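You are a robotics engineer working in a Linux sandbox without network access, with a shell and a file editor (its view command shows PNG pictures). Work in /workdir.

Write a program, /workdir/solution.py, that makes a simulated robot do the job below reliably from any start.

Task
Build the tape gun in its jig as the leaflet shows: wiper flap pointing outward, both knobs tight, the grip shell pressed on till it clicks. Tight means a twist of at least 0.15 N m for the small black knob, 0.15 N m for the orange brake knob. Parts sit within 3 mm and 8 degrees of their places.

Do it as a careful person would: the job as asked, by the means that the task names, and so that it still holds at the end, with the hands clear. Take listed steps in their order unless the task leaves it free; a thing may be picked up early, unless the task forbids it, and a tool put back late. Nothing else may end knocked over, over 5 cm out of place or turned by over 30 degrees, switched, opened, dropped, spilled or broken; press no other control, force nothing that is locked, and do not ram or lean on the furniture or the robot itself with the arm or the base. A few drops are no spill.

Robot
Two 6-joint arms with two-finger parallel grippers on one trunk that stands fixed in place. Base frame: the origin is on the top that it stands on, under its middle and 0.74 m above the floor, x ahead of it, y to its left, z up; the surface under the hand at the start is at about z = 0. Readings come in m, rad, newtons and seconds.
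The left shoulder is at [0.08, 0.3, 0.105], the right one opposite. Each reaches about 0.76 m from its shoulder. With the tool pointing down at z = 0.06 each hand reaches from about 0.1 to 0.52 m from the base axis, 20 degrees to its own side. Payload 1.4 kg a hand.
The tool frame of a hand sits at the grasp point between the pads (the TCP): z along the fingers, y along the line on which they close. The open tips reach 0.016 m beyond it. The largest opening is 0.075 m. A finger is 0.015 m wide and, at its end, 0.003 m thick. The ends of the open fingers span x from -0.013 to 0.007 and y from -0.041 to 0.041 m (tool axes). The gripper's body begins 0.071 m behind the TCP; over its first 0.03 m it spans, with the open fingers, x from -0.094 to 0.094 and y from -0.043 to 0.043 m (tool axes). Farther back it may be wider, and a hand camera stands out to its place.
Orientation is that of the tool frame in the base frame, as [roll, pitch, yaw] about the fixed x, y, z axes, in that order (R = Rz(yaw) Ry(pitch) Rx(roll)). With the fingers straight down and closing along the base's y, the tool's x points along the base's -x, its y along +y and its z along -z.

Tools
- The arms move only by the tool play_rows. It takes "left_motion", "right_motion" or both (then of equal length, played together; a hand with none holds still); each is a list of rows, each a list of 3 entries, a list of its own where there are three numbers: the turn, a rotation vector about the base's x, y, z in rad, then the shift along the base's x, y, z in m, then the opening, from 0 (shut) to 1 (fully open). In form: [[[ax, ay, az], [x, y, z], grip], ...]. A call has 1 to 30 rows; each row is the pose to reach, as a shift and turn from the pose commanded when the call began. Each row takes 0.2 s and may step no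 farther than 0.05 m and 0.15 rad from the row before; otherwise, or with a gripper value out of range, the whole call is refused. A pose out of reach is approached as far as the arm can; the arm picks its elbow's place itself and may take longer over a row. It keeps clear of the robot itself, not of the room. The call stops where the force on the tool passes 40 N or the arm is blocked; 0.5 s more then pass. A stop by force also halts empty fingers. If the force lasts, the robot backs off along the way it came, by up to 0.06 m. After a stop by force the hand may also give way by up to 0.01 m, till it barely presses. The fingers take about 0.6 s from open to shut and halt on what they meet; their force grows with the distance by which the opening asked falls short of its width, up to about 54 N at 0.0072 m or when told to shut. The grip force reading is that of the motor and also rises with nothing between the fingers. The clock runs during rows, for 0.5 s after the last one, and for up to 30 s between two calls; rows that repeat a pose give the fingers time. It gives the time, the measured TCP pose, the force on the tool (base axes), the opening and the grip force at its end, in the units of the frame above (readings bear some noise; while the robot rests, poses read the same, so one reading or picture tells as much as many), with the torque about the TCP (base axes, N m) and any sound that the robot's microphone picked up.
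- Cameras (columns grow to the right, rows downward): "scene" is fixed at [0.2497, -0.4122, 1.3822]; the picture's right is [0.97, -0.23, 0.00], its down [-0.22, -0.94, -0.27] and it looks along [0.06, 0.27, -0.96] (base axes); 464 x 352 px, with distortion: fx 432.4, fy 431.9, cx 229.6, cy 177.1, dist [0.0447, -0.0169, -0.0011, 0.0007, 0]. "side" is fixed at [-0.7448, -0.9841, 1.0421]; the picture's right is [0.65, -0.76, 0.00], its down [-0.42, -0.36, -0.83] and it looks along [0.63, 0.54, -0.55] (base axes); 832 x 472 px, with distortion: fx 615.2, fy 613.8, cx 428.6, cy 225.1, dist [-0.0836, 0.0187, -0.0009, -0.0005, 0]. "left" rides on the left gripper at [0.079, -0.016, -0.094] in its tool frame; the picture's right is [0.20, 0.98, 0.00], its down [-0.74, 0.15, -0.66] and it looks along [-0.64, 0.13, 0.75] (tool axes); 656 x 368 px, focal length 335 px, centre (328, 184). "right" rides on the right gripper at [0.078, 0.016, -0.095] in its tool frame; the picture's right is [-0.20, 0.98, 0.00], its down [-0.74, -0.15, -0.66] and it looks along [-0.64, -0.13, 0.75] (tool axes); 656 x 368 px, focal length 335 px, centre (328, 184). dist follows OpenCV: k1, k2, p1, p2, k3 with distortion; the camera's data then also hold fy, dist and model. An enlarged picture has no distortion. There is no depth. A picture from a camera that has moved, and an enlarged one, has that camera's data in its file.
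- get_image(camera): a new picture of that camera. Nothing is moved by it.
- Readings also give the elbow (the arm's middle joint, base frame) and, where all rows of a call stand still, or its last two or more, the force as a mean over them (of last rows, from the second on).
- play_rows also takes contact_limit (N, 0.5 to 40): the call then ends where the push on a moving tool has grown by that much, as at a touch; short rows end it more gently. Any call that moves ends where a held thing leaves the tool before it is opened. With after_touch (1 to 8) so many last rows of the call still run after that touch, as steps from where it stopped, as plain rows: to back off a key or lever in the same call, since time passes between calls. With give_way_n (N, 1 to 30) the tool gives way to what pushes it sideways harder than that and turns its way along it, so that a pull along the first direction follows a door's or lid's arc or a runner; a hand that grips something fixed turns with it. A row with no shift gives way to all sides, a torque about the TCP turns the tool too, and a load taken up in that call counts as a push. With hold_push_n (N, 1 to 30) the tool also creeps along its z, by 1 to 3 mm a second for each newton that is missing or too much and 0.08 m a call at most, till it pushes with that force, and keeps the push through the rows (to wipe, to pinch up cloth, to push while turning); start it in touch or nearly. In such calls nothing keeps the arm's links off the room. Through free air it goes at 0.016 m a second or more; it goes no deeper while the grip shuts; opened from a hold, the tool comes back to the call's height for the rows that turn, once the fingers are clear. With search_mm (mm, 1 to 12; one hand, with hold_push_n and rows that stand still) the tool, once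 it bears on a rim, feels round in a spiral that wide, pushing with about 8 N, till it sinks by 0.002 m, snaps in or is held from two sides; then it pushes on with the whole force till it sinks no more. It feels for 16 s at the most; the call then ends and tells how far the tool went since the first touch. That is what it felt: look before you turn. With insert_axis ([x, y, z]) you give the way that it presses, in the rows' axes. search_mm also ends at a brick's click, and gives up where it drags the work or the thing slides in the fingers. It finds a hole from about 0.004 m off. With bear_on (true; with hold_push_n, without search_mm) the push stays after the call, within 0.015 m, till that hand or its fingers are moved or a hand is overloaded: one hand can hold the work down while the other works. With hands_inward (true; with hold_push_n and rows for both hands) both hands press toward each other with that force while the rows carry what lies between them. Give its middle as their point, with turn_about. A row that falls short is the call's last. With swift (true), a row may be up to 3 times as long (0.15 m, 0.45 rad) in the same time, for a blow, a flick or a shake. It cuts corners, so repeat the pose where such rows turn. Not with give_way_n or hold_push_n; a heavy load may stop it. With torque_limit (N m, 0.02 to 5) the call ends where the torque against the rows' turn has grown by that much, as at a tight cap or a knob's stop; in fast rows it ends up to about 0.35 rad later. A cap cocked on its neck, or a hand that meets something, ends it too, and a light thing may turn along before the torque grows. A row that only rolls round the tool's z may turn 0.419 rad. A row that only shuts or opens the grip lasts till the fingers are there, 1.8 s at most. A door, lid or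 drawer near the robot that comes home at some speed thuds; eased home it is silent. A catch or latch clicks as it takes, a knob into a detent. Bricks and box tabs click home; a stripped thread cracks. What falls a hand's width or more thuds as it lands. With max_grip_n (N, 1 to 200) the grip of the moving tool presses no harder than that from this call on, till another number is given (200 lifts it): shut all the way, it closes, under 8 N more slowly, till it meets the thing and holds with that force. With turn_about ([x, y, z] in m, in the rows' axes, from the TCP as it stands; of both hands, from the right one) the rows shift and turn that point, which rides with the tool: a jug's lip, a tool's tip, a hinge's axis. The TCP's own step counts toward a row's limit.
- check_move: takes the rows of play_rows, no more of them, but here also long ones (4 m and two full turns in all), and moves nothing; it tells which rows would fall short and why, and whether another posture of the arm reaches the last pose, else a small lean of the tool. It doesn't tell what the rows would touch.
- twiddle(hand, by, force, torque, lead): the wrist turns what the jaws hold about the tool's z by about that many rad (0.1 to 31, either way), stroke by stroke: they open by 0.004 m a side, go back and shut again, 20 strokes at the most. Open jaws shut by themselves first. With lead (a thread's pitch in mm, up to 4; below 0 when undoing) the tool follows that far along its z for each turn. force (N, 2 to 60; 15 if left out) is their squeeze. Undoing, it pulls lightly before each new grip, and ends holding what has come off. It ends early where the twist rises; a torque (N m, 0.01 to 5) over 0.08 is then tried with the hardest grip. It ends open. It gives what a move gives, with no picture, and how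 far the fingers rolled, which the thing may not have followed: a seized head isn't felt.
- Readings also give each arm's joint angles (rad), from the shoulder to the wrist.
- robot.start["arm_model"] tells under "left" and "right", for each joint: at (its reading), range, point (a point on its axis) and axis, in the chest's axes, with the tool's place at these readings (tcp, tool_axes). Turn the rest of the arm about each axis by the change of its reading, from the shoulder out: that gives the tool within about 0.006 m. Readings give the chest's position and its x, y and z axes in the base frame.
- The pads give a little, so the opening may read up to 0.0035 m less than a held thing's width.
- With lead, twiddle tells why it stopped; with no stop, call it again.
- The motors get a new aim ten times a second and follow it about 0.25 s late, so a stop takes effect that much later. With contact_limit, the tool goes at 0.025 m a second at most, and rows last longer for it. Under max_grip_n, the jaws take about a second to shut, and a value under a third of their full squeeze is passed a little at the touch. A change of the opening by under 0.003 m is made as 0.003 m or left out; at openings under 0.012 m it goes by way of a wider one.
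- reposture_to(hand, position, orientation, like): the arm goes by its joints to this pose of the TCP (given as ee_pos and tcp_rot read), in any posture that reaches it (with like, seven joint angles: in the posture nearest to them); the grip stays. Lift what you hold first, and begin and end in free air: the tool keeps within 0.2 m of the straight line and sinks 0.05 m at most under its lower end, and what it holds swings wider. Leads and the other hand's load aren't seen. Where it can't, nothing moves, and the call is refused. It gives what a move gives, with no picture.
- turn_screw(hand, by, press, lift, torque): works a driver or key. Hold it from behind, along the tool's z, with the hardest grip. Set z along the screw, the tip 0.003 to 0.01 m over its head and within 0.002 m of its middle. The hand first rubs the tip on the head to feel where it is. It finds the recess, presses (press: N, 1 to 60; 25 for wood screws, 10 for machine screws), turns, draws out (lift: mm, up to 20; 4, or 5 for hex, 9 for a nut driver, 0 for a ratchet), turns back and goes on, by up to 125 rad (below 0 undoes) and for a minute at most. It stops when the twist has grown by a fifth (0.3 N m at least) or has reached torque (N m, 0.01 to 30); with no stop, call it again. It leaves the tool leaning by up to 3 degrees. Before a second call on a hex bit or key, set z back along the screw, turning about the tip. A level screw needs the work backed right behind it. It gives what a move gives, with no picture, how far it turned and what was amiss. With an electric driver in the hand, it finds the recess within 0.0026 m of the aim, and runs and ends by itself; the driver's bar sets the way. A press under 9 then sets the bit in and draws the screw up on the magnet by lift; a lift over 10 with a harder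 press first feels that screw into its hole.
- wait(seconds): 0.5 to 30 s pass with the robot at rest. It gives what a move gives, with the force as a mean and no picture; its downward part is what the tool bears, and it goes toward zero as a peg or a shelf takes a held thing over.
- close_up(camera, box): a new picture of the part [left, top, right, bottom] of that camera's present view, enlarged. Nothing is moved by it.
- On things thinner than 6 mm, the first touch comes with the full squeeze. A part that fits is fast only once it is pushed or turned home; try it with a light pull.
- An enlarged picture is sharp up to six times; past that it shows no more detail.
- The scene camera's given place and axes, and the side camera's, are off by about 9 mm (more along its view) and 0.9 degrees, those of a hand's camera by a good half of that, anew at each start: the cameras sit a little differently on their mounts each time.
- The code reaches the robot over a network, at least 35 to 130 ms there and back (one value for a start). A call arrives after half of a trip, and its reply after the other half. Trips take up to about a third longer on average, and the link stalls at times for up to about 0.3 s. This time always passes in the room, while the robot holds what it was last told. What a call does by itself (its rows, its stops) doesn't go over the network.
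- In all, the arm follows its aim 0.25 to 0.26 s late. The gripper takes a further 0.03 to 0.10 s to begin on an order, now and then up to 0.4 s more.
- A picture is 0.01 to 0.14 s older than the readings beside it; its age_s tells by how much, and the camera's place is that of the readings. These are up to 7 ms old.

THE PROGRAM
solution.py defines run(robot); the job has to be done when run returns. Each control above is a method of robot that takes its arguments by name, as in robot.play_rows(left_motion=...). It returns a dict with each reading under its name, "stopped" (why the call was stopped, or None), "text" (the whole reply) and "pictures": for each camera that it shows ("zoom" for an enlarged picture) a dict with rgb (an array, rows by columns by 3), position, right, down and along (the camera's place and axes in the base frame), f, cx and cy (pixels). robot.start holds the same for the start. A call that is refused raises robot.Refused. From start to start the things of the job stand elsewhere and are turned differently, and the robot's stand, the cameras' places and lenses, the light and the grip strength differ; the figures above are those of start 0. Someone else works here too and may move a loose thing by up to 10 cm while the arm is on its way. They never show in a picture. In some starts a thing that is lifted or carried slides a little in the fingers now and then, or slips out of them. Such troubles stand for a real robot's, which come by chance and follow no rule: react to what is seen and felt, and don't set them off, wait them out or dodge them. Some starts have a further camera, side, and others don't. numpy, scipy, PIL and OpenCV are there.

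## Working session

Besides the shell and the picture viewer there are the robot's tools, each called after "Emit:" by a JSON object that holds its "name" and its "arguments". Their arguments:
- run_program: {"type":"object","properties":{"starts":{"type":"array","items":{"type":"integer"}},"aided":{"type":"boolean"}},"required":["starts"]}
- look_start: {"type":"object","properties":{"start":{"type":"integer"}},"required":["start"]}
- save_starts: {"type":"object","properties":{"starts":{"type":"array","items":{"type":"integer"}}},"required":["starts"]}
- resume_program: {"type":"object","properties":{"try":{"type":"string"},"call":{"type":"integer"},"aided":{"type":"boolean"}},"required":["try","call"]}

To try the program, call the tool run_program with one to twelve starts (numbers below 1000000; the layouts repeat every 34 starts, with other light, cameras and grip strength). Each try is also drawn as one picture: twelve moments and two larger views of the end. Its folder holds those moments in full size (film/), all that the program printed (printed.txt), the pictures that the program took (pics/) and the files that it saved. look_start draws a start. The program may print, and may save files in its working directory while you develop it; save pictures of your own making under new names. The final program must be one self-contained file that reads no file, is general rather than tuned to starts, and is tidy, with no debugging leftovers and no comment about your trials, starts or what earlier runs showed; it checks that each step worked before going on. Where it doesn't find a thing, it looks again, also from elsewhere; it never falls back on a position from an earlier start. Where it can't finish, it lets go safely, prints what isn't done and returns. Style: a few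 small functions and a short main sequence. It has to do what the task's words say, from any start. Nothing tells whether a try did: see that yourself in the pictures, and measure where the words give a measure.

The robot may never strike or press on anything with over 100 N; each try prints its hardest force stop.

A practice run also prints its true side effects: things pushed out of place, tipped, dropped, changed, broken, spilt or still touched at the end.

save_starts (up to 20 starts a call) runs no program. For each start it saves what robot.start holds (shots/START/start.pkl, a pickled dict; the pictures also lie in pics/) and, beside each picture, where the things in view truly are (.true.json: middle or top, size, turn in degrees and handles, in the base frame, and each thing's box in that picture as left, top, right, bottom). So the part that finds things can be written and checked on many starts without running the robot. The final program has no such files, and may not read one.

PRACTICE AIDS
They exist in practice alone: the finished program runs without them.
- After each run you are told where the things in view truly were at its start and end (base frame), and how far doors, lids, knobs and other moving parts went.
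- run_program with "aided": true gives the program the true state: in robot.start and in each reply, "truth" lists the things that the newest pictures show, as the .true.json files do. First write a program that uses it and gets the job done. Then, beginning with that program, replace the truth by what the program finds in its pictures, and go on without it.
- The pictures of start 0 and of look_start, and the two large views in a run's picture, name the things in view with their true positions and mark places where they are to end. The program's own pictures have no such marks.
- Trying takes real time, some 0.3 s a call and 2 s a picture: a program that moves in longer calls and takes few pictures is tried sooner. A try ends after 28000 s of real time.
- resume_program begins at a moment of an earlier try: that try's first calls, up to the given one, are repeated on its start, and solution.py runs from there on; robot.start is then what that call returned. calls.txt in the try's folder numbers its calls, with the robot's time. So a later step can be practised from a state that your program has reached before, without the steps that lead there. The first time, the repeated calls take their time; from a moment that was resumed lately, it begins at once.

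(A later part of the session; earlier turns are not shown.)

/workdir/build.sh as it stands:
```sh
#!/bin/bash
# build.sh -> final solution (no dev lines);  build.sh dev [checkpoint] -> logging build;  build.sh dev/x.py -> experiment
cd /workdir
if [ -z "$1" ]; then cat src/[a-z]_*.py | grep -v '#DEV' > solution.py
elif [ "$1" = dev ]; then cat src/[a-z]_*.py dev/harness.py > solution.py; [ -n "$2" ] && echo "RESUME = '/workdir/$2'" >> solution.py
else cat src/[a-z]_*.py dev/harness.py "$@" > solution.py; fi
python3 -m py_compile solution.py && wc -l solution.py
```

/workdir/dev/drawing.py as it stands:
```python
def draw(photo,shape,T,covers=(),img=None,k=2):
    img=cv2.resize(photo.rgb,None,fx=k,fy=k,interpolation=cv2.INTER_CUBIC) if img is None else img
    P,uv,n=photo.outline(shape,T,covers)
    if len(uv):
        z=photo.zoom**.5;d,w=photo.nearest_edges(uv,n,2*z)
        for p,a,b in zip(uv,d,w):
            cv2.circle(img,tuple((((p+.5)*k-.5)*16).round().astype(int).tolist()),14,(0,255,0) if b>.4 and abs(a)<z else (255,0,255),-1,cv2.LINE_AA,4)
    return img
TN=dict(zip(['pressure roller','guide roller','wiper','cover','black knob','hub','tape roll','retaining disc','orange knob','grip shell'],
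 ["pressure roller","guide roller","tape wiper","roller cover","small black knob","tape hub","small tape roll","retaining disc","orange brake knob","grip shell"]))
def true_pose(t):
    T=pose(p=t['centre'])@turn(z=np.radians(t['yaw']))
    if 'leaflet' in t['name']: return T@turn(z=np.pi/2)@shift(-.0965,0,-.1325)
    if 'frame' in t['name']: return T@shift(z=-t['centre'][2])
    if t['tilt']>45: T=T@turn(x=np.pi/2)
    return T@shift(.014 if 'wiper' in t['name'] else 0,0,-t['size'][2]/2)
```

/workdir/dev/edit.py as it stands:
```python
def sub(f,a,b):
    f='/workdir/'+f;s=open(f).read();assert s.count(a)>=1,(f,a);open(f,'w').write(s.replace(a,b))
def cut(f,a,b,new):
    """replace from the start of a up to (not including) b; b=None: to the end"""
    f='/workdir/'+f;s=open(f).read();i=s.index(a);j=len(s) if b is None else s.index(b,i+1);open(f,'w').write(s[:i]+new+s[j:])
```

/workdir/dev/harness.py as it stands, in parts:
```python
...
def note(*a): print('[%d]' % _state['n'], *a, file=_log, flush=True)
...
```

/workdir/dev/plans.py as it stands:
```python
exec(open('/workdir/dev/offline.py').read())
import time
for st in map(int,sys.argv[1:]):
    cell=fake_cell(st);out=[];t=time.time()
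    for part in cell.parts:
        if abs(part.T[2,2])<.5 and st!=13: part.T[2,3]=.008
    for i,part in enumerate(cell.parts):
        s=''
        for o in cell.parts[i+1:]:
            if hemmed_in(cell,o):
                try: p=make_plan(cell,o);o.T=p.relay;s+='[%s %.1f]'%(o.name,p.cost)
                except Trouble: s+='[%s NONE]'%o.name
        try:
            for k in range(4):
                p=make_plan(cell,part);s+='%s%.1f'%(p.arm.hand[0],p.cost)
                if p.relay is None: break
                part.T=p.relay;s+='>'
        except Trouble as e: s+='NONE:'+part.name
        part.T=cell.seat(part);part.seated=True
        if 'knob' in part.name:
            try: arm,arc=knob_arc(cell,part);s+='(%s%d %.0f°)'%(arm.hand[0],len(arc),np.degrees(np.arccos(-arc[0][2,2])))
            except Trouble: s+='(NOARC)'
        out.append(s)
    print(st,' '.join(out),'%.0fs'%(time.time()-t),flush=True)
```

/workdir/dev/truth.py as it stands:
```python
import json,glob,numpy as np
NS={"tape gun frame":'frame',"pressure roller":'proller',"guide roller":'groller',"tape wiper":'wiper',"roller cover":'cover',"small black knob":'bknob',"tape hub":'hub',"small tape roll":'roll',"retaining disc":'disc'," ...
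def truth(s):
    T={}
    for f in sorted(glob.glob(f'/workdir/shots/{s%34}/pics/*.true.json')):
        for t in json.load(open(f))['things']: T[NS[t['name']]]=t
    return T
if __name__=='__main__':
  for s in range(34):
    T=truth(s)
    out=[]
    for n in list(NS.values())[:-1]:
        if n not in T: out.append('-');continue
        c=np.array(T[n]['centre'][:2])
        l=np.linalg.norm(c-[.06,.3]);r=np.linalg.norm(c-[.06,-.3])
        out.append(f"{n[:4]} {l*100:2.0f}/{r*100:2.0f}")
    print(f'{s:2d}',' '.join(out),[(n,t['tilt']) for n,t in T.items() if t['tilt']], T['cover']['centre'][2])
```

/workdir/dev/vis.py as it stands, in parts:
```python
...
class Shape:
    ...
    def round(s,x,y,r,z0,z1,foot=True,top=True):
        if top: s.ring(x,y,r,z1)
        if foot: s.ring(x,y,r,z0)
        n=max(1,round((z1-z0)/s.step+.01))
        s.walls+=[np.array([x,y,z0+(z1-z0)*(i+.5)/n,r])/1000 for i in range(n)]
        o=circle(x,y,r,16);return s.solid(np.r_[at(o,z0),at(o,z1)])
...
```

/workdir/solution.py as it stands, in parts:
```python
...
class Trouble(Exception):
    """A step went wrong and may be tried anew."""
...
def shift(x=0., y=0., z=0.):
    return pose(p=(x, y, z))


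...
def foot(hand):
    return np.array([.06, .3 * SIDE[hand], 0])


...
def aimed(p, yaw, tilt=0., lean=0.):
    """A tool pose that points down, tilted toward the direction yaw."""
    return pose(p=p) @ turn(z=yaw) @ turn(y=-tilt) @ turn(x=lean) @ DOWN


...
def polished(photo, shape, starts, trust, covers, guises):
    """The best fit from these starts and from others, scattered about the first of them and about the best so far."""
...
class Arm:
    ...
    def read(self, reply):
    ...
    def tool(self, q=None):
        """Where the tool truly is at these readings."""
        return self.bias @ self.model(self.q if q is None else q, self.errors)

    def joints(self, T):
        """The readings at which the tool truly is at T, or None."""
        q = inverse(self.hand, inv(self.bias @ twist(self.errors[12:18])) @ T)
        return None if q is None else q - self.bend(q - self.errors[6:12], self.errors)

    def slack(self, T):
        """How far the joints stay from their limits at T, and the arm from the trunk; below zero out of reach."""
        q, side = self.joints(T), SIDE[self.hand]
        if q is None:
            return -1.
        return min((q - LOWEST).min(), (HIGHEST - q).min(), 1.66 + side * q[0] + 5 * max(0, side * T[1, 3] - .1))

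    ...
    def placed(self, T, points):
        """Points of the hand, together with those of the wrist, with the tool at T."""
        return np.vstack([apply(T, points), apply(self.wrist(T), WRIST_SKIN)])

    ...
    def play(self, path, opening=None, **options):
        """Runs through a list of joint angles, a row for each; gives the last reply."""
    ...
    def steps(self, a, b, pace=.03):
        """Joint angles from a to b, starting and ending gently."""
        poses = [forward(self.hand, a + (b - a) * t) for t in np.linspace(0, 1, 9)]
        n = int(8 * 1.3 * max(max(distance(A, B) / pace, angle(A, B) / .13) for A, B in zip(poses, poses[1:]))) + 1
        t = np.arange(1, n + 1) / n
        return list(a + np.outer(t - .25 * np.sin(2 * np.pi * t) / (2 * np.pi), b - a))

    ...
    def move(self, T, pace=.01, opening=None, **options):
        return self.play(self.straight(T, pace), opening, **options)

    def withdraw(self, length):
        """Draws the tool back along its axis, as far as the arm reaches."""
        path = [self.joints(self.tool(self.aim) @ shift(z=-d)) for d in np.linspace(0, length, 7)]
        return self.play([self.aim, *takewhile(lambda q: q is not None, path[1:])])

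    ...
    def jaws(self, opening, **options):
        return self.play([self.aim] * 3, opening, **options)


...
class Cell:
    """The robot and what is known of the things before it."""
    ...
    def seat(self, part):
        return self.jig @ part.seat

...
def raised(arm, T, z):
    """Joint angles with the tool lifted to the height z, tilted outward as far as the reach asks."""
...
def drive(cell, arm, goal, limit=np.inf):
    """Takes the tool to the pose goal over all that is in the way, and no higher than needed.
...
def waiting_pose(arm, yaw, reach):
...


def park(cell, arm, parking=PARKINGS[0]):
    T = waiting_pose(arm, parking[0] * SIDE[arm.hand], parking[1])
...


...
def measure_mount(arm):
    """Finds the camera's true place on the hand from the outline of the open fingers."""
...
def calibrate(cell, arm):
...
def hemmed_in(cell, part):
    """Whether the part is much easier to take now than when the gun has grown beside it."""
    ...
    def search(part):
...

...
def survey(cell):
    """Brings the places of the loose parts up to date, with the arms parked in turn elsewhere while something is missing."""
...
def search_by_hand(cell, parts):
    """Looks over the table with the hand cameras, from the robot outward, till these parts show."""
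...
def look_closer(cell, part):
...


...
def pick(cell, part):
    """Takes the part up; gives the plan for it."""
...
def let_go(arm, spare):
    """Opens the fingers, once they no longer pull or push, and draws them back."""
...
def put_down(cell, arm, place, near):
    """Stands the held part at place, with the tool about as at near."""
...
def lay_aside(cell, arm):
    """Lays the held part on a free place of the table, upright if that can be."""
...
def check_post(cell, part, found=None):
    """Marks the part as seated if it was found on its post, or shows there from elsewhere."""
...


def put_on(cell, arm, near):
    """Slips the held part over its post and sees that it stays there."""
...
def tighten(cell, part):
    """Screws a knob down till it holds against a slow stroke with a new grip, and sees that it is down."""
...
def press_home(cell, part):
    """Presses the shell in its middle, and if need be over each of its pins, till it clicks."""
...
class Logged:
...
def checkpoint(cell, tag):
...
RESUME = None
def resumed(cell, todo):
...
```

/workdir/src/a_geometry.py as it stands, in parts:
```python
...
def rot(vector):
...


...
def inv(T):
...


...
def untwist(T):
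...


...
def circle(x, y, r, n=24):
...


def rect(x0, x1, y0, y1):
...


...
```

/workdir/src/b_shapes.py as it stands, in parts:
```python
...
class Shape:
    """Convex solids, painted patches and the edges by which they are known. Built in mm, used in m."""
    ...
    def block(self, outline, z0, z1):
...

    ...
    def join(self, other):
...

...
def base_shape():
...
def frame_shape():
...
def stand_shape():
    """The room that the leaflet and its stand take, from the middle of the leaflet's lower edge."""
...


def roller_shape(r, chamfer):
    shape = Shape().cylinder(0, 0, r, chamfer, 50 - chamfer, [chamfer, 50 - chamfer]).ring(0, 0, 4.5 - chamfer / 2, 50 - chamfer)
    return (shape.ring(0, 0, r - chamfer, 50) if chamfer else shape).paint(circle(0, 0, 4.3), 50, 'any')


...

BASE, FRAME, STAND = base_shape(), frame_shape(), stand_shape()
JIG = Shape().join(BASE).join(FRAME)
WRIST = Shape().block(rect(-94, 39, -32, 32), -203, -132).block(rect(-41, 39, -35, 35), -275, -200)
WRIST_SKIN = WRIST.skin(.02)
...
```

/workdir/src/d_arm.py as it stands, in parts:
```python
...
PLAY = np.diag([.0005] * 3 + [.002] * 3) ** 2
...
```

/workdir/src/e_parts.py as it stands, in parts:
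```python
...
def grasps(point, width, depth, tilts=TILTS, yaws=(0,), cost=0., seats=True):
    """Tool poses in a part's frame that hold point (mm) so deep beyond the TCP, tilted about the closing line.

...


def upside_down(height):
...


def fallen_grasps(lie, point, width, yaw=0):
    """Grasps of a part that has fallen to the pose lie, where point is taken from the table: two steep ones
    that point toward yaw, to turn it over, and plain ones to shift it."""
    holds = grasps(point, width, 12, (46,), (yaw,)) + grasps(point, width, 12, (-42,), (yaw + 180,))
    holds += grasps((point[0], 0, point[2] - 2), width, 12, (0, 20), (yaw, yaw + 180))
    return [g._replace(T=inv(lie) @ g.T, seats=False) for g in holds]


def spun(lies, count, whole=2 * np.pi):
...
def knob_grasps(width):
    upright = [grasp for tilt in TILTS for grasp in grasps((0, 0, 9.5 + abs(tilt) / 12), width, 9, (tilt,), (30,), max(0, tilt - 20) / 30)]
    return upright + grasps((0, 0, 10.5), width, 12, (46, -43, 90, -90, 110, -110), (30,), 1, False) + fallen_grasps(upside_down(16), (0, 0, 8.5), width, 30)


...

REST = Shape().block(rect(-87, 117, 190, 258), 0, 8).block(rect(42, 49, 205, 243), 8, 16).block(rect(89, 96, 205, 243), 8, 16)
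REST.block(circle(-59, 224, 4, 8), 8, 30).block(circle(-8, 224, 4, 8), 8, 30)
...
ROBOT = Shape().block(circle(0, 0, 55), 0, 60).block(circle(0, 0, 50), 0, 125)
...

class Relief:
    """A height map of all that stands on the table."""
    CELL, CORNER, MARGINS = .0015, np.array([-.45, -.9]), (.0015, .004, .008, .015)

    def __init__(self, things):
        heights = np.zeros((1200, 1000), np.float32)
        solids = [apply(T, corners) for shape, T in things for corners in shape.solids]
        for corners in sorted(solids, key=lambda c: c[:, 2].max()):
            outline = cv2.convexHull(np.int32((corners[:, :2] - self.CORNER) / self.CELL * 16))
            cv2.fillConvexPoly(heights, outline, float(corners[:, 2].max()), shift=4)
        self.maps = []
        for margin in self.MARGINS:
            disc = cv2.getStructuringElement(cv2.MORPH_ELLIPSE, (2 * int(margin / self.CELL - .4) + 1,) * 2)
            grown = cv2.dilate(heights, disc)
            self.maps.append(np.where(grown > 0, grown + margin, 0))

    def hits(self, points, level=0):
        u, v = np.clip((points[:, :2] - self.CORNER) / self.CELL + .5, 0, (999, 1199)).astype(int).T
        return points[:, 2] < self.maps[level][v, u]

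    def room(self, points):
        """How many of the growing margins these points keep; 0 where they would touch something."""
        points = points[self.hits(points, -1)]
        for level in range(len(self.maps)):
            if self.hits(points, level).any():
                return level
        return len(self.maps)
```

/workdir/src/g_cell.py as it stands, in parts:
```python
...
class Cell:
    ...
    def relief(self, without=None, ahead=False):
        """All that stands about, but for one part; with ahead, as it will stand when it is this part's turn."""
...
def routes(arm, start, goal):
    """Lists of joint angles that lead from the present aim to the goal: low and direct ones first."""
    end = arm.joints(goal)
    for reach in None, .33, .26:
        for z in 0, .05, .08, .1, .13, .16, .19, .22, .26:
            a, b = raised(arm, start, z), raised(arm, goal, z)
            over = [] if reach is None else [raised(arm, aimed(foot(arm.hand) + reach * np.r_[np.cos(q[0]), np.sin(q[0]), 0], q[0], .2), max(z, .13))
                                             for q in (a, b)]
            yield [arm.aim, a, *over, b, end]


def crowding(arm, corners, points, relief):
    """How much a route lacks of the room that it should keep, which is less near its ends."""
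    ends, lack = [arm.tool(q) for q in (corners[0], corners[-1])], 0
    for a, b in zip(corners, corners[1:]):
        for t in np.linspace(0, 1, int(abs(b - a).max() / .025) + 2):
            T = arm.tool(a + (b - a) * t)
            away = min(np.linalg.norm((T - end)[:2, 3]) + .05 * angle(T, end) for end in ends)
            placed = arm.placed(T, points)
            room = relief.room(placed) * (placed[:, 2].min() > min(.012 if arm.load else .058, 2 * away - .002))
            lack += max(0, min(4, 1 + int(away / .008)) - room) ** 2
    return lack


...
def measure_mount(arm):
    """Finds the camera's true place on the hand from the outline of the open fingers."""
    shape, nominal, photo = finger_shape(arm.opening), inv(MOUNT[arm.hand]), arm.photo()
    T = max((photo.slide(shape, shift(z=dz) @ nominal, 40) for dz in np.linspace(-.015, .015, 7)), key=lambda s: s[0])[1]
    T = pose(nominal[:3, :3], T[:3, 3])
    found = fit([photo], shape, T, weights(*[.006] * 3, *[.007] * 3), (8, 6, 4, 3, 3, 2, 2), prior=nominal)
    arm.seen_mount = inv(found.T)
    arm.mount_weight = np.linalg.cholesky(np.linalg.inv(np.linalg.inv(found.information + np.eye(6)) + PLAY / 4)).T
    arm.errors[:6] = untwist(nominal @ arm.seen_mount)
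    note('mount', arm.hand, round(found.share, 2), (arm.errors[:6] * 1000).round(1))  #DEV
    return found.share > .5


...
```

```bash
cd /workdir && cat runs/03[0-8]_*/log.txt | grep "mount" | awk '{print $4}' | sort -n | awk '{a[NR]=$1} END{print NR, a[1],a[2],a[3],a[int(NR/2)],a[NR]}'
python3 - <<'E'
import sys;sys.path.insert(0,'dev');from edit import *
sub('src/e_parts.py','''def fallen_grasps(lie, point, width, yaw=0):
    """Grasps of a part that has fallen to the pose lie, where point is taken from the table: two steep ones
    that point toward yaw, to turn it over, and plain ones to shift it."""
    holds = grasps(point, width, 12, (46,), (yaw,)) + grasps(point, width, 12, (-42,), (yaw + 180,))
''','''def fallen_grasps(lie, point, width, yaw=0, beyond=0):
    """Grasps of a part that has fallen to the pose lie, where point is taken from the table: two steep ones
    that point toward yaw and reach so far beyond it, to turn it over, and plain ones to shift it."""
    ahead = point + rot((0, 0, np.radians(yaw))) @ (beyond, 0, 0)
    holds = grasps(ahead, width, 12, (46,), (yaw,)) + grasps(ahead, width, 12, (-42,), (yaw + 180,))
''')
sub('src/e_parts.py','''    return upright + grasps((0, 0, 10.5), width, 12, (46, -43, 90, -90, 110, -110), (30,), 1, False) + fallen_grasps(upside_down(16), (0, 0, 8.5), width, 30)
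''','''    lying = grasps((0, 0, 10.5), width, 12, (46, -43, 90, -90, 110, -110), (30,), 1, False)
    return upright + lying + fallen_grasps(upside_down(16), (0, 0, 8), width, 30, 3.5)
''')
cut('src/e_parts.py','REST = Shape()','class Relief:','')
sub('src/b_shapes.py','''def roller_shape(''','''def rest_shape():
    """The wooden rest beside the jig, in the jig's frame."""
    shape = Shape().block(rect(-87, 117, 190, 258), 0, 8)
    for x in 42, 89:
        shape.block(rect(x, x + 7, 205, 243), 8, 16)
    for x in -59, -8:
        shape.block(circle(x, 224, 4, 8), 8, 30)
    return shape


def robot_shape():
    """The trunk, its mast and the feet of the arms."""
    shape = Shape().block(circle(0, 0, 55), 0, 60).block(circle(0, 0, 50), 0, 125)
    for z in range(100, 600, 25):
        shape.block(circle(36 - .36 * z, 0, 22, 12), z, z + 25)
    for y in 300, -300:
        shape.block(circle(60, y, 60), 0, 170).block(rect(20, 100, y - 105, y + 105), 0, 12)
    return shape


def roller_shape(''')
sub('src/b_shapes.py','''BASE, FRAME, STAND = base_shape(), frame_shape(), stand_shape()
JIG = Shape().join(BASE).join(FRAME)
''','''BASE, STAND, REST, ROBOT = base_shape(), stand_shape(), rest_shape(), robot_shape()
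JIG = Shape().join(BASE).join(frame_shape())
WALL = Shape().block(rect(460, 520, -1000, 1000), 0, 220)
''')
sub('src/g_cell.py','''    arm.seen_mount = inv(found.T)
    arm.mount_weight = np.linalg.cholesky(np.linalg.inv(np.linalg.inv(found.information + np.eye(6)) + PLAY / 4)).T
    arm.errors[:6] = untwist(nominal @ arm.seen_mount)
    note('mount', arm.hand, round(found.share, 2), (arm.errors[:6] * 1000).round(1))  #DEV
    return found.share > .5
''','''    if found.share > .3:
        arm.seen_mount = inv(found.T)
        arm.mount_weight = np.linalg.cholesky(np.linalg.inv(np.linalg.inv(found.information + np.eye(6)) + PLAY / 4)).T
        arm.errors[:6] = untwist(nominal @ arm.seen_mount)
    note('mount', arm.hand, round(found.share, 2), (arm.errors[:6] * 1000).round(1))  #DEV
''')
E
grep -n "FRAME" src/*.py dev/harness.py dev/drawing.py; sed -n 1,200p dev/edit.py; sed -n 125,140p src/e_parts.py; python3 -m pyflakes --version
```

```text
268 in in in in 0.97
def sub(f,a,b):
    f='/workdir/'+f;s=open(f).read();assert s.count(a)>=1,(f,a);open(f,'w').write(s.replace(a,b))
def cut(f,a,b,new):
    """replace from the start of a up to (not including) b; b=None: to the end"""
    f='/workdir/'+f;s=open(f).read();i=s.index(a);j=len(s) if b is None else s.index(b,i+1);open(f,'w').write(s[:i]+new+s[j:])
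    CELL, CORNER, MARGINS = .0015, np.array([-.45, -.9]), (.0015, .004, .008, .015)

    def __init__(self, things):
        heights = np.zeros((1200, 1000), np.float32)
        solids = [apply(T, corners) for shape, T in things for corners in shape.solids]
        for corners in sorted(solids, key=lambda c: c[:, 2].max()):
            outline = cv2.convexHull(np.int32((corners[:, :2] - self.CORNER) / self.CELL * 16))
            cv2.fillConvexPoly(heights, outline, float(corners[:, 2].max()), shift=4)
        self.maps = []
        for margin in self.MARGINS:
            disc = cv2.getStructuringElement(cv2.MORPH_ELLIPSE, (2 * int(margin / self.CELL - .4) + 1,) * 2)
            grown = cv2.dilate(heights, disc)
            self.maps.append(np.where(grown > 0, grown + margin, 0))

    def hits(self, points, level=0):
        u, v = np.clip((points[:, :2] - self.CORNER) / self.CELL + .5, 0, (999, 1199)).astype(int).T
python3.13: No module named pyflakes
```

```bash
cd /workdir && cat runs/03[0-8]_*/log.txt | grep "\] mount " | awk '{print $4}' | sort -n | awk '{a[NR]=$1} END{print NR, a[1],a[2],a[3],a[int(NR/2)],a[NR]}'
cat > src/z_main.py <<'E'
# ---------------------------------------------------------------- the job

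def get_ready(cell):
    """Finds the jig and the parts and calibrates the arms."""
    if RESUME: return True  #DEV
    for arm in cell.arms:
        arm.play(arm.steps(arm.aim, raised(arm, arm.tool(), .19)))
        drive(cell, arm, waiting_pose(arm, arm.q[0], .24))
        park(cell, arm)
        measure_mount(arm)
    survey(cell)
    for arm in cell.arms:
        calibrate(cell, arm)
    search_by_hand(cell, cell.parts)
    checkpoint(cell, 'ready')  #DEV
    return True


def free_hands(cell):
    """Lays down what a hand still holds, and draws the fingers out of the work."""
    for arm in cell.arms:
        if arm.load:
            lay_aside(cell, arm)
        elif not arm.parked and arm.tool()[2, 3] < .13:
            arm.aim = arm.q
            arm.jaws(arm.opening + .012)
            arm.withdraw(.02)


def locate(cell, part):
    """Finds out where and how the part lies now; one that has been upset may also be on its post."""
    survey(cell)
    seen = part.T
    if part.upset and (seen is None or np.linalg.norm((seen - cell.seat(part))[:2, 3]) < .04):
        check_post(cell, part)
        if part.T is not None:
            return
    part.T = seen
    search_by_hand(cell, [part])
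    if part.T is None:
        part.upset, part.missed_at, part.least_score = True, [], max(.25, part.least_score - .15)
        raise Trouble('the %s is nowhere to be seen' % part.name)
    if part.upset:
        look_closer(cell, part)


def advance(cell, part, attempt):
    """Takes the next step with a part, or at first with a later one that it would hem in; tells whether the part is done."""
    if attempt:
        free_hands(cell)
    if not part.seated:
        locate(cell, part)
    if not part.seated:
        later = cell.parts[cell.parts.index(part) + 1:] if attempt < 2 else []
        taken = next((other for other in later if hemmed_in(cell, other)), part)
        plan = pick(cell, taken)
        if plan.relay is not None:
            put_down(cell, plan.arm, plan.relay, plan.goal)
            taken.upset = plan.relay[2, 2] < .9
            return False
        put_on(cell, plan.arm, plan.goal)
        checkpoint(cell, 'on ' + part.name)  #DEV
    if 'knob' in part.name:
        tighten(cell, part)
    if 'shell' in part.name:
        press_home(cell, part)
    return True


def clear_away(cell, attempt):
    """Leaves the hands empty and clear of the work; a part that finds no place is set down where it is."""
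    for arm in cell.arms:
        if arm.load and attempt > 2:
            arm.move(shift(z=-arm.tool()[2, 3]) @ arm.tool(), contact_limit=12)
            let_go(arm, .007)
    free_hands(cell)
    for arm in cell.arms:
        park(cell, arm)
    return True


def persist(cell, step, attempts):
    """Repeats a step till it tells that it is done, and keeps in mind where it went wrong; tells whether it got done."""
    for attempt in range(attempts):
        cell.trying = None
        try:
            if step(attempt):
                return True
        except (Trouble, ValueError, cv2.error, cell.robot.Refused) as trouble:
            note('TROUBLE', trouble, '' if isinstance(trouble, Trouble) else _tb.format_exc())  #DEV
            print('A step went wrong: %s.' % trouble)
            cell.failed += [cell.trying] if cell.trying else []
    return False


def run(robot):
    robot = Logged(robot)  #DEV
    cell = Cell(robot)
    todo = list(cell.parts)
    todo = resumed(cell, todo)  #DEV
    if persist(cell, lambda attempt: get_ready(cell), 3):
        while todo and persist(cell, lambda attempt: advance(cell, todo[0], attempt), 15):
            checkpoint(cell, 'done ' + todo[0].name)  #DEV
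            todo.pop(0)
    if not persist(cell, lambda attempt: clear_away(cell, attempt), 5):
        print('Not done: clearing the hands away.')
    print('Not done: %s.' % ', '.join(part.name for part in todo) if todo else 'The tape gun is built.')
E
cat > dev/lint.py <<'E'
import ast,re,builtins,symtable
s=open('/workdir/solution.py').read();t=ast.parse(s)
loads={n.id for n in ast.walk(t) if isinstance(n,ast.Name) and isinstance(n.ctx,ast.Load)}|{n.attr for n in ast.walk(t) if isinstance(n,ast.Attribute) and isinstance(n.ctx,ast.Load)}
top=symtable.symtable(s,'s','exec');glob={x.get_name() for x in top.get_symbols() if x.is_assigned() or x.is_imported() or x.is_namespace()}
print('unused globals',sorted(glob-loads))
def walk(tb):
    for c in tb.get_children():
        for x in c.get_symbols():
            if x.is_global() and x.get_name() not in glob and not hasattr(builtins,x.get_name()): print('undefined',c.get_name(),x.get_name())
        walk(c)
walk(top)
for f in ast.walk(t):
    if isinstance(f,ast.FunctionDef):
        l={n.id for n in ast.walk(f) if isinstance(n,ast.Name) and isinstance(n.ctx,ast.Load)}
        st={n.id for n in ast.walk(f) if isinstance(n,ast.Name) and isinstance(n.ctx,ast.Store)}|{a.arg for a in f.args.args}
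        u=st-l-{'_','self'}
        if u: print('unused in',f.name,u)
        if f.name not in loads and not f.name.startswith('__'): print('never called',f.name)
print('attrs never read',{n.attr for n in ast.walk(t) if isinstance(n,ast.Attribute) and isinstance(n.ctx,ast.Store)}-loads)
print('long lines',[(i+1,len(l)) for i,l in enumerate(s.split('\n')) if len(l)>140])
print('longest functions',sorted(((f.end_lineno-f.lineno+1,f.name) for f in ast.walk(t) if isinstance(f,ast.FunctionDef)),reverse=True)[:6])
print([l for l in s.split('\n') if re.search(r'open\(|DEV|pickle|truth|note\(',l)])
E
./build.sh && python3 dev/lint.py
```

```text
104 0.85 0.87 0.88 0.92 0.97
1908 solution.py
unused globals ['run']
unused in blank {'codes'}
never called run
attrs never read set()
long lines [(747, 141), (1037, 149), (1138, 147), (1492, 143)]
longest functions [(25, 'best_way'), (22, 'tighten'), (22, 'tape_gun_parts'), (21, 'play'), (21, 'fit'), (21, 'find_parts')]
[]
```

```bash
cd /workdir && for n in 747 1037 1138 1492; do sed -n ${n}p solution.py; done
```

```text
        self.lies = self.upright + [T for lie in fallen for T in (spun([lie], 24) if lie[2, 2] > -.9 else [up @ lie for up in self.upright])]
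            over = [] if reach is None else [raised(arm, aimed(foot(arm.hand) + reach * np.r_[np.cos(q[0]), np.sin(q[0]), 0], q[0], .2), max(z, .13))
        if T[2, 3] > .1 and near > .2 and arm.slack(T) > .12 and relief.room(arm.placed(T @ shift(z=.025), points)) == 4 and arm.joints(T)[2] < .6:
    found = polished(zoom, part.shape, [view @ held] + [f.T for f in rough], trust, covers, [g for g in part.guises if g[0, 0] + g[1, 1] == 2])
```

```bash
cd /workdir && python3 - <<'E'
import sys;sys.path.insert(0,'dev');from edit import *
sub('src/e_parts.py',"""        self.lies = self.upright + [T for lie in fallen for T in (spun([lie], 24) if lie[2, 2] > -.9 else [up @ lie for up in self.upright])]
""","""        self.lies = list(self.upright)
        for lie in fallen:
            self.lies += spun([lie], 24) if lie[2, 2] > -.9 else [up @ lie for up in self.upright]
""")
cut('src/g_cell.py',"    end = arm.joints(goal)\n    for reach in None","def crowding",'''    def drawn_in(yaw, reach, z):
        return raised(arm, aimed(foot(arm.hand) + reach * np.r_[np.cos(yaw), np.sin(yaw), 0], yaw, .2), max(z, .13))

    for reach, z in product((None, .33, .26), (0, .05, .08, .1, .13, .16, .19, .22, .26)):
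        a, b = raised(arm, start, z), raised(arm, goal, z)
        yield [arm.aim, a, *[drawn_in(q[0], reach, z) for q in (a, b) if reach], b, arm.joints(goal)]


''')
sub('src/g_cell.py',"""        if T[2, 3] > .1 and near > .2 and arm.slack(T) > .12 and relief.room(arm.placed(T @ shift(z=.025), points)) == 4 and arm.joints(T)[2] < .6:
""","""        easy = T[2, 3] > .1 and near > .2 and arm.slack(T) > .12 and arm.joints(T)[2] < .6
        if easy and relief.room(arm.placed(T @ shift(z=.025), points)) == 4:
""")
sub('src/h_steps.py',"""    found = polished(zoom, part.shape, [view @ held] + [f.T for f in rough], trust, covers, [g for g in part.guises if g[0, 0] + g[1, 1] == 2])
""","""    unturned = [guise for guise in part.guises if guise[0, 0] + guise[1, 1] == 2]
    found = polished(zoom, part.shape, [view @ held] + [f.T for f in rough], trust, covers, unturned)
""")
E
./build.sh && python3 dev/lint.py && python3 dev/plans.py 6 13 && cp solution.py ck/final_a.py
```

```text
1911 solution.py
unused globals ['run']
unused in blank {'codes'}
never called run
attrs never read set()
long lines []
longest functions [(25, 'best_way'), (22, 'tighten'), (22, 'tape_gun_parts'), (22, 'calibration_poses'), (21, 'play'), (21, 'fit')]
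[]
6 r0.4 r1.5 r4.4>r5.8>r0.9 r1.5 r1.3(r31 0°) r0.3 r0.3 r1.5 l1.5(r28 10°) r1.0 7s
13 l0.5 l0.4 l6.2>l6.6>l1.5 l2.8>l1.1 r1.3(l31 0°) l0.4 l0.4 l2.8 r1.4(l25 10°) r0.9 11s
```

Emit:
{"name": "run_program", "arguments": {"starts": [204,205,206,207,208,209,210,211,212,213,214,215]}}

```text
start 204: the program ran to its end; ended at 1512 s after 664 calls; force stops 0; side effects: none; picture: runs/039_start204/film.png
truly, at the start (base frame, m): pressure roller middle [0.344, 0.298, 0.025], turned -97.0 degrees; guide roller middle [0.196, 0.119, 0.025], turned 70.0 degrees; tape wiper middle [0.352, 0.208, 0.025], turned 45.0 degrees; roller cover middle [0.381, 0.09, 0.019], turned -98.0 degrees; tape hub middle [0.496, -0.359, 0.026], turned -19.0 degrees; small tape roll middle [0.397, -0.345, 0.024], turned -170.0 degrees; retaining disc middle [0.277, -0.422, 0.007], turned 65.0 degrees; small black knob middle [0.508, -0.047, 0.008], turned -37.0 degrees; orange brake knob middle [0.17, -0.155, 0.008], turned -20.0 degrees; grip shell middle [0.496, -0.14, 0.008], turned 88.0 degrees; tape gun frame middle [0.344, -0.134, 0.053], turned 0.0 degrees; tape gun leaflet middle [0.691, -0.159, 0.133], turned -96.0 degrees
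truly, at the end (base frame, m): pressure roller middle [0.29, -0.096, 0.04], turned -123.0 degrees; guide roller middle [0.324, -0.108, 0.04], turned -1.0 degrees; tape wiper middle [0.271, -0.054, 0.04], turned 0.0 degrees; roller cover middle [0.304, -0.08, 0.071], turned 0.0 degrees; tape hub middle [0.385, -0.068, 0.041], turned 19.0 degrees; small tape roll middle [0.384, -0.069, 0.042], turned -134.0 degrees; retaining disc middle [0.385, -0.069, 0.073], turned 26.0 degrees; small black knob middle [0.318, -0.054, 0.083], turned -101.0 degrees; orange brake knob middle [0.385, -0.068, 0.088], turned 20.0 degrees; grip shell middle [0.38, -0.182, 0.048], turned -180.0 degrees
A step went wrong: the pressure roller is not where it was.
The tape gun is built.

start 205: the program ran to its end; ended at 1584 s after 676 calls; force stops 0; side effects: none; picture: runs/039_start205/film.png
truly, at the start (base frame, m): pressure roller middle [0.165, 0.076, 0.025], turned 37.0 degrees; guide roller middle [0.44, 0.339, 0.025], turned 33.0 degrees; tape wiper middle [0.204, 0.0, 0.025], turned 94.0 degrees; roller cover middle [0.413, 0.24, 0.02], turned -90.0 degrees; tape hub middle [0.221, -0.097, 0.026], turned 104.0 degrees; small tape roll middle [0.509, -0.273, 0.024], turned 87.0 degrees; retaining disc middle [0.481, -0.102, 0.007], turned 69.0 degrees; small black knob middle [0.462, 0.047, 0.008], turned 114.0 degrees; orange brake knob middle [0.468, 0.11, 0.008], turned 55.0 degrees; grip shell middle [0.406, -0.218, 0.008], turned 114.0 degrees; tape gun frame middle [0.344, 0.016, 0.053], turned 0.0 degrees; tape gun leaflet middle [0.653, 0.126, 0.133], turned -96.0 degrees
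truly, at the end (base frame, m): pressure roller middle [0.289, 0.054, 0.04], turned 78.0 degrees; guide roller middle [0.325, 0.042, 0.04], turned 3.0 degrees; tape wiper middle [0.27, 0.096, 0.04], turned 0.0 degrees; roller cover middle [0.305, 0.07, 0.071], turned 0.0 degrees; tape hub middle [0.385, 0.082, 0.041], turned 132.0 degrees; small tape roll middle [0.384, 0.082, 0.042], turned -172.0 degrees; retaining disc middle [0.385, 0.082, 0.073], turned 89.0 degrees; small black knob middle [0.318, 0.096, 0.083], turned 76.0 degrees; orange brake knob middle [0.385, 0.082, 0.088], turned 82.0 degrees; grip shell middle [0.38, -0.032, 0.048], turned -180.0 degrees
The tape gun is built.

start 206: the program ran to its end; ended at 1456 s after 629 calls; force stops 0; side effects: none; picture: runs/039_start206/film.png
truly, at the start (base frame, m): pressure roller middle [0.455, 0.1, 0.025], turned -100.0 degrees; guide roller middle [0.523, -0.301, 0.025], turned 2.0 degrees; tape wiper middle [0.49, -0.196, 0.025], turned 39.0 degrees; roller cover middle [0.413, -0.06, 0.02], turned -90.0 degrees; tape hub middle [0.539, -0.558, 0.026], turned -120.0 degrees; small tape roll middle [0.145, -0.512, 0.024], turned 98.0 degrees; retaining disc middle [0.261, -0.475, 0.007], turned 122.0 degrees; small black knob middle [0.321, 0.035, 0.008], turned -146.0 degrees; orange brake knob middle [0.218, -0.372, 0.008], turned 89.0 degrees; grip shell middle [0.508, -0.387, 0.008], turned -11.0 degrees; tape gun frame middle [0.344, -0.284, 0.053], turned 0.0 degrees
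truly, at the end (base frame, m): pressure roller middle [0.289, -0.246, 0.04], turned -127.0 degrees; guide roller middle [0.324, -0.257, 0.04], turned -7.0 degrees; tape wiper middle [0.27, -0.204, 0.04], turned 0.0 degrees; roller cover middle [0.303, -0.23, 0.071], turned 1.0 degrees; tape hub middle [0.384, -0.218, 0.041], turned -111.0 degrees; small tape roll middle [0.383, -0.218, 0.042], turned 177.0 degrees; retaining disc middle [0.384, -0.218, 0.073], turned 170.0 degrees; small black knob middle [0.318, -0.204, 0.083], turned -166.0 degrees; orange brake knob middle [0.385, -0.218, 0.088], turned 20.0 degrees; grip shell middle [0.38, -0.332, 0.048], turned 0.0 degrees; tape gun frame middle [0.344, -0.284, 0.053], turned 0.0 degrees
The tape gun is built.

start 207: the program ran to its end; ended at 1545 s after 709 calls; force stops 0; side effects: none; picture: runs/039_start207/film.png
truly, at the start (base frame, m): pressure roller middle [0.359, 0.151, 0.025], turned -91.0 degrees; guide roller middle [0.494, 0.045, 0.025], turned -72.0 degrees; tape wiper middle [0.401, 0.101, 0.025], turned 156.0 degrees; roller cover middle [0.381, -0.012, 0.019], turned -94.0 degrees; tape hub middle [0.515, -0.21, 0.026], turned 49.0 degrees; small tape roll middle [0.462, -0.49, 0.024], turned -26.0 degrees; retaining disc middle [0.271, -0.481, 0.007], turned -140.0 degrees; small black knob middle [0.473, -0.125, 0.008], turned -120.0 degrees; orange brake knob middle [0.349, -0.385, 0.008], turned 39.0 degrees; grip shell middle [0.14, -0.403, 0.008], turned 175.0 degrees; tape gun frame middle [0.344, -0.234, 0.053], turned 0.0 degrees
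truly, at the end (base frame, m): pressure roller middle [0.29, -0.196, 0.04], turned -90.0 degrees; guide roller middle [0.324, -0.207, 0.04], turned -133.0 degrees; tape wiper middle [0.27, -0.153, 0.04], turned 0.0 degrees; roller cover middle [0.304, -0.179, 0.071], turned 0.0 degrees; tape hub middle [0.384, -0.167, 0.041], turned 59.0 degrees; small tape roll middle [0.384, -0.167, 0.042], turned 25.0 degrees; retaining disc middle [0.385, -0.167, 0.073], turned -70.0 degrees; small black knob middle [0.318, -0.154, 0.083], turned -107.0 degrees; orange brake knob middle [0.385, -0.168, 0.088], turned 78.0 degrees; grip shell middle [0.38, -0.282, 0.048], turned -180.0 degrees; tape gun frame middle [0.344, -0.234, 0.053], turned 0.0 degrees
A step went wrong: the right arm was held up on its way.
The tape gun is built.

start 208: the program ran to its end; ended at 1644 s after 731 calls; force stops 0; side effects: none; picture: runs/039_start208/film.png
truly, at the start (base frame, m): pressure roller middle [0.226, 0.025, 0.025], turned 124.0 degrees; guide roller middle [0.158, 0.06, 0.025], turned -178.0 degrees; tape wiper middle [0.183, -0.104, 0.025], turned 19.0 degrees; roller cover middle [0.418, 0.037, 0.02], turned -91.0 degrees; tape hub middle [0.485, -0.056, 0.026], turned 127.0 degrees; small tape roll middle [0.162, -0.357, 0.024], turned 130.0 degrees; retaining disc middle [0.424, -0.328, 0.007], turned 179.0 degrees; small black knob middle [0.308, 0.122, 0.008], turned 31.0 degrees; orange brake knob middle [0.39, -0.439, 0.008], turned 141.0 degrees; grip shell middle [0.558, -0.441, 0.008], turned 156.0 degrees; tape gun frame middle [0.344, -0.184, 0.053], turned 0.0 degrees; tape gun leaflet middle [0.648, -0.106, 0.133], turned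 -94.0 degrees
truly, at the end (base frame, m): pressure roller middle [0.29, -0.146, 0.04], turned 93.0 degrees; guide roller middle [0.324, -0.157, 0.04], turned 102.0 degrees; tape wiper middle [0.27, -0.104, 0.04], turned 0.0 degrees; roller cover middle [0.304, -0.13, 0.071], turned 0.0 degrees; tape hub middle [0.385, -0.117, 0.041], turned 107.0 degrees; small tape roll middle [0.386, -0.117, 0.042], turned 114.0 degrees; retaining disc middle [0.385, -0.117, 0.073], turned -140.0 degrees; small black knob middle [0.318, -0.104, 0.083], turned 15.0 degrees; orange brake knob middle [0.385, -0.118, 0.088], turned -160.0 degrees; grip shell middle [0.38, -0.232, 0.048], turned -180.0 degrees
A step went wrong: the black knob is not where it was.
The tape gun is built.

start 209: the program ran to its end; ended at 1642 s after 722 calls; force stops 0; side effects: none; picture: runs/039_start209/film.png
truly, at the start (base frame, m): pressure roller middle [0.388, 0.169, 0.025], turned -61.0 degrees; guide roller middle [0.48, 0.079, 0.025], turned 99.0 degrees; tape wiper middle [0.374, 0.394, 0.025], turned 176.0 degrees; roller cover middle [0.377, 0.24, 0.019], turned -92.0 degrees; tape hub middle [0.284, -0.155, 0.026], turned -65.0 degrees; small tape roll middle [0.531, -0.149, 0.024], turned 96.0 degrees; retaining disc middle [0.183, -0.187, 0.007], turned 23.0 degrees; small black knob middle [0.552, 0.098, 0.008], turned 53.0 degrees; orange brake knob middle [0.223, -0.015, 0.008], turned -35.0 degrees; grip shell middle [0.425, -0.147, 0.008], turned 131.0 degrees; tape gun frame middle [0.344, 0.016, 0.053], turned 0.0 degrees; tape gun leaflet middle [0.705, 0.073, 0.133], turned -90.0 degrees
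truly, at the end (base frame, m): pressure roller middle [0.29, 0.054, 0.04], turned -71.0 degrees; guide roller middle [0.324, 0.042, 0.04], turned 100.0 degrees; tape wiper middle [0.27, 0.096, 0.04], turned 0.0 degrees; roller cover middle [0.305, 0.07, 0.071], turned 0.0 degrees; tape hub middle [0.385, 0.081, 0.041], turned -35.0 degrees; small tape roll middle [0.385, 0.082, 0.042], turned 176.0 degrees; retaining disc middle [0.385, 0.082, 0.073], turned -158.0 degrees; small black knob middle [0.318, 0.096, 0.083], turned 16.0 degrees; orange brake knob middle [0.385, 0.082, 0.088], turned 80.0 degrees; grip shell middle [0.38, -0.032, 0.048], turned -180.0 degrees
The tape gun is built.

start 210: the program ran to its end; ended at 1629 s after 714 calls; force stops 0; side effects: none; picture: runs/039_start210/film.png
truly, at the start (base frame, m): pressure roller middle [0.114, 0.001, 0.025], turned 153.0 degrees; guide roller middle [0.537, -0.036, 0.025], turned -74.0 degrees; tape wiper middle [0.264, -0.03, 0.008], turned 162.0 degrees; roller cover middle [0.413, 0.04, 0.02], turned -90.0 degrees; tape hub middle [0.508, -0.125, 0.026], turned -43.0 degrees; small tape roll middle [0.31, -0.495, 0.024], turned 153.0 degrees; retaining disc middle [0.218, -0.43, 0.007], turned -17.0 degrees; small black knob middle [0.486, -0.051, 0.008], turned 63.0 degrees; orange brake knob middle [0.333, -0.017, 0.008], turned -109.0 degrees; grip shell middle [0.475, -0.449, 0.008], turned -132.0 degrees; tape gun frame middle [0.344, -0.184, 0.053], turned 0.0 degrees; tape gun leaflet middle [0.674, -0.243, 0.133], turned -88.0 degrees
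truly, at the end (base frame, m): pressure roller middle [0.289, -0.146, 0.04], turned 62.0 degrees; guide roller middle [0.324, -0.158, 0.04], turned -130.0 degrees; tape wiper middle [0.27, -0.104, 0.04], turned 0.0 degrees; roller cover middle [0.304, -0.13, 0.071], turned 0.0 degrees; tape hub middle [0.384, -0.118, 0.041], turned -75.0 degrees; small tape roll middle [0.384, -0.117, 0.042], turned -137.0 degrees; retaining disc middle [0.385, -0.118, 0.073], turned -58.0 degrees; small black knob middle [0.318, -0.104, 0.083], turned 17.0 degrees; orange brake knob middle [0.385, -0.118, 0.088], turned -40.0 degrees; grip shell middle [0.38, -0.232, 0.048], turned 0.0 degrees
The tape gun is built.

start 211: the program ran to its end; ended at 1624 s after 722 calls; force stops 0; side effects: none; picture: runs/039_start211/film.png
truly, at the start (base frame, m): pressure roller middle [0.4, 0.305, 0.025], turned 45.0 degrees; guide roller middle [0.301, 0.067, 0.025], turned -160.0 degrees; tape wiper middle [0.186, 0.155, 0.025], turned -34.0 degrees; roller cover middle [0.412, 0.14, 0.02], turned -94.0 degrees; tape hub middle [0.165, -0.44, 0.026], turned 39.0 degrees; small tape roll middle [0.49, -0.292, 0.024], turned -96.0 degrees; retaining disc middle [0.201, -0.208, 0.007], turned 12.0 degrees; small black knob middle [0.337, 0.356, 0.008], turned -98.0 degrees; orange brake knob middle [0.466, -0.107, 0.008], turned -35.0 degrees; grip shell middle [0.348, -0.282, 0.008], turned -102.0 degrees; tape gun frame middle [0.344, -0.084, 0.053], turned 0.0 degrees; tape gun leaflet middle [0.701, 0.018, 0.133], turned -90.0 degrees
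truly, at the end (base frame, m): pressure roller middle [0.29, -0.046, 0.04], turned 15.0 degrees; guide roller middle [0.325, -0.058, 0.04], turned 140.0 degrees; tape wiper middle [0.271, -0.004, 0.04], turned 0.0 degrees; roller cover middle [0.304, -0.03, 0.071], turned 0.0 degrees; tape hub middle [0.385, -0.018, 0.041], turned 9.0 degrees; small tape roll middle [0.385, -0.019, 0.042], turned -66.0 degrees; retaining disc middle [0.386, -0.018, 0.073], turned 52.0 degrees; small black knob middle [0.318, -0.004, 0.083], turned -163.0 degrees; orange brake knob middle [0.385, -0.018, 0.088], turned -42.0 degrees; grip shell middle [0.38, -0.132, 0.048], turned 0.0 degrees
The tape gun is built.

start 212: the program ran to its end; ended at 1583 s after 784 calls; force stops 0; side effects: none; picture: runs/039_start212/film.png
truly, at the start (base frame, m): pressure roller middle [0.112, -0.11, 0.025], turned -178.0 degrees; guide roller middle [0.381, 0.193, 0.025], turned -94.0 degrees; tape wiper middle [0.387, -0.09, 0.025], turned 160.0 degrees; roller cover middle [0.408, -0.016, 0.02], turned -89.0 degrees; tape hub middle [0.397, -0.538, 0.026], turned -94.0 degrees; small tape roll middle [0.448, -0.433, 0.024], turned 144.0 degrees; retaining disc middle [0.31, -0.597, 0.007], turned 113.0 degrees; small black knob middle [0.232, -0.07, 0.008], turned -36.0 degrees; orange brake knob middle [0.231, -0.274, 0.008], turned 153.0 degrees; grip shell middle [0.513, -0.233, 0.008], turned -119.0 degrees; tape gun frame middle [0.344, -0.234, 0.053], turned 0.0 degrees; tape gun leaflet middle [0.696, -0.107, 0.133], turned -92.0 degrees
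truly, at the end (base frame, m): pressure roller middle [0.289, -0.196, 0.04], turned 73.0 degrees; guide roller middle [0.324, -0.208, 0.04], turned -57.0 degrees; tape wiper middle [0.27, -0.154, 0.04], turned 0.0 degrees; roller cover middle [0.304, -0.18, 0.071], turned 0.0 degrees; tape hub middle [0.384, -0.168, 0.041], turned -28.0 degrees; small tape roll middle [0.383, -0.169, 0.042], turned -147.0 degrees; retaining disc middle [0.384, -0.167, 0.073], turned -177.0 degrees; small black knob middle [0.317, -0.154, 0.083], turned -43.0 degrees; orange brake knob middle [0.231, -0.274, 0.008], turned 153.0 degrees; grip shell middle [0.513, -0.233, 0.008], turned -119.0 degrees
A step went wrong: the tape roll slipped out of the fingers.
A step went wrong: the right arm was held up on its way.
A step went wrong: the right arm was held up on its way.
A step went wrong: the right arm was held up on its way.
A step went wrong: the right arm was held up on its way.
A step went wrong: the right arm was held up on its way.
A step went wrong: the right arm was held up on its way.
A step went wrong: the right arm was held up on its way.
A step went wrong: the right arm was held up on its way.
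A step went wrong: the right arm was held up on its way.
A step went wrong: the right arm was held up on its way.
A step went wrong: the right arm was held up on its way.
A step went wrong: the right arm was held up on its way.
A step went wrong: the right arm was held up on its way.
A step went wrong: the right arm was held up on its way.
A step went wrong: the right arm was held up on its way.
Not done: orange knob, grip shell.

start 213: the program ran to its end; ended at 1378 s after 626 calls; force stops 0; side effects: none; picture: runs/039_start213/film.png
truly, at the start (base frame, m): pressure roller middle [0.245, 0.547, 0.025], turned -88.0 degrees; guide roller middle [0.288, 0.59, 0.025], turned 94.0 degrees; tape wiper middle [0.183, 0.14, 0.025], turned -14.0 degrees; roller cover middle [0.38, 0.44, 0.019], turned -85.0 degrees; tape hub middle [0.339, -0.036, 0.026], turned -163.0 degrees; small tape roll middle [0.245, -0.122, 0.024], turned -48.0 degrees; retaining disc middle [0.453, -0.082, 0.007], turned 32.0 degrees; small black knob middle [0.166, 0.196, 0.008], turned 164.0 degrees; orange brake knob middle [0.223, -0.004, 0.008], turned -165.0 degrees; grip shell middle [0.528, 0.06, 0.008], turned 45.0 degrees; tape gun frame middle [0.344, 0.216, 0.053], turned 0.0 degrees; tape gun leaflet middle [0.604, 0.344, 0.133], turned -86.0 degrees
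truly, at the end (base frame, m): pressure roller middle [0.289, 0.254, 0.04], turned -157.0 degrees; guide roller middle [0.325, 0.241, 0.04], turned 23.0 degrees; tape wiper middle [0.27, 0.296, 0.04], turned -2.0 degrees; roller cover middle [0.304, 0.27, 0.071], turned 0.0 degrees; tape hub middle [0.384, 0.282, 0.041], turned -110.0 degrees; small tape roll middle [0.384, 0.281, 0.042], turned 21.0 degrees; retaining disc middle [0.385, 0.282, 0.073], turned 70.0 degrees; small black knob middle [0.318, 0.296, 0.083], turned 137.0 degrees; orange brake knob middle [0.385, 0.282, 0.088], turned -161.0 degrees; grip shell middle [0.38, 0.168, 0.048], turned 1.0 degrees; tape gun frame middle [0.344, 0.216, 0.053], turned 0.0 degrees
The tape gun is built.

start 214: the program ran to its end; ended at 1534 s after 671 calls; force stops 0; side effects: none; picture: runs/039_start214/film.png
truly, at the start (base frame, m): pressure roller middle [0.463, 0.324, 0.025], turned -163.0 degrees; guide roller middle [0.126, 0.015, 0.025], turned 43.0 degrees; tape wiper middle [0.453, 0.156, 0.025], turned -135.0 degrees; roller cover middle [0.329, 0.194, 0.019], turned -91.0 degrees; tape hub middle [0.432, 0.045, 0.026], turned 23.0 degrees; small tape roll middle [0.429, -0.188, 0.024], turned -99.0 degrees; retaining disc middle [0.21, -0.217, 0.007], turned 167.0 degrees; small black knob middle [0.128, 0.061, 0.008], turned 51.0 degrees; orange brake knob middle [0.467, -0.258, 0.008], turned -146.0 degrees; grip shell middle [0.467, -0.371, 0.008], turned 141.0 degrees; tape gun frame middle [0.294, -0.034, 0.053], turned 0.0 degrees; tape gun leaflet middle [0.629, -0.045, 0.133], turned -93.0 degrees
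truly, at the end (base frame, m): pressure roller middle [0.239, 0.004, 0.04], turned 167.0 degrees; guide roller middle [0.274, -0.009, 0.04], turned 84.0 degrees; tape wiper middle [0.22, 0.046, 0.04], turned 0.0 degrees; roller cover middle [0.254, 0.02, 0.071], turned 0.0 degrees; tape hub middle [0.334, 0.032, 0.041], turned 32.0 degrees; small tape roll middle [0.334, 0.031, 0.042], turned -88.0 degrees; retaining disc middle [0.335, 0.033, 0.073], turned -161.0 degrees; small black knob middle [0.268, 0.046, 0.083], turned -42.0 degrees; orange brake knob middle [0.335, 0.032, 0.088], turned -100.0 degrees; grip shell middle [0.33, -0.082, 0.048], turned -180.0 degrees
A step went wrong: the grip shell is not where it was.
The tape gun is built.

start 215: the program ran to its end; ended at 1557 s after 703 calls; force stops 0; side effects: none; picture: runs/039_start215/film.png
truly, at the start (base frame, m): pressure roller middle [0.33, 0.352, 0.025], turned 41.0 degrees; guide roller middle [0.214, 0.04, 0.025], turned -179.0 degrees; tape wiper middle [0.267, 0.368, 0.025], turned -166.0 degrees; roller cover middle [0.416, 0.242, 0.02], turned -94.0 degrees; tape hub middle [0.527, -0.04, 0.026], turned -156.0 degrees; small tape roll middle [0.315, -0.325, 0.024], turned 124.0 degrees; retaining disc middle [0.215, -0.157, 0.007], turned -80.0 degrees; small black knob middle [0.528, 0.055, 0.008], turned -25.0 degrees; orange brake knob middle [0.115, -0.114, 0.008], turned 139.0 degrees; grip shell middle [0.413, -0.163, 0.008], turned -120.0 degrees; tape gun frame middle [0.344, 0.016, 0.053], turned 0.0 degrees; tape gun leaflet middle [0.685, 0.154, 0.133], turned -88.0 degrees
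truly, at the end (base frame, m): pressure roller middle [0.289, 0.054, 0.04], turned 1.0 degrees; guide roller middle [0.324, 0.042, 0.04], turned -157.0 degrees; tape wiper middle [0.27, 0.096, 0.04], turned 0.0 degrees; roller cover middle [0.304, 0.07, 0.071], turned 0.0 degrees; tape hub middle [0.384, 0.082, 0.041], turned -129.0 degrees; small tape roll middle [0.383, 0.081, 0.042], turned 144.0 degrees; retaining disc middle [0.384, 0.083, 0.073], turned -41.0 degrees; small black knob middle [0.318, 0.096, 0.083], turned 18.0 degrees; orange brake knob middle [0.385, 0.082, 0.088], turned -163.0 degrees; grip shell middle [0.38, -0.032, 0.048], turned 0.0 degrees
The tape gun is built.
```

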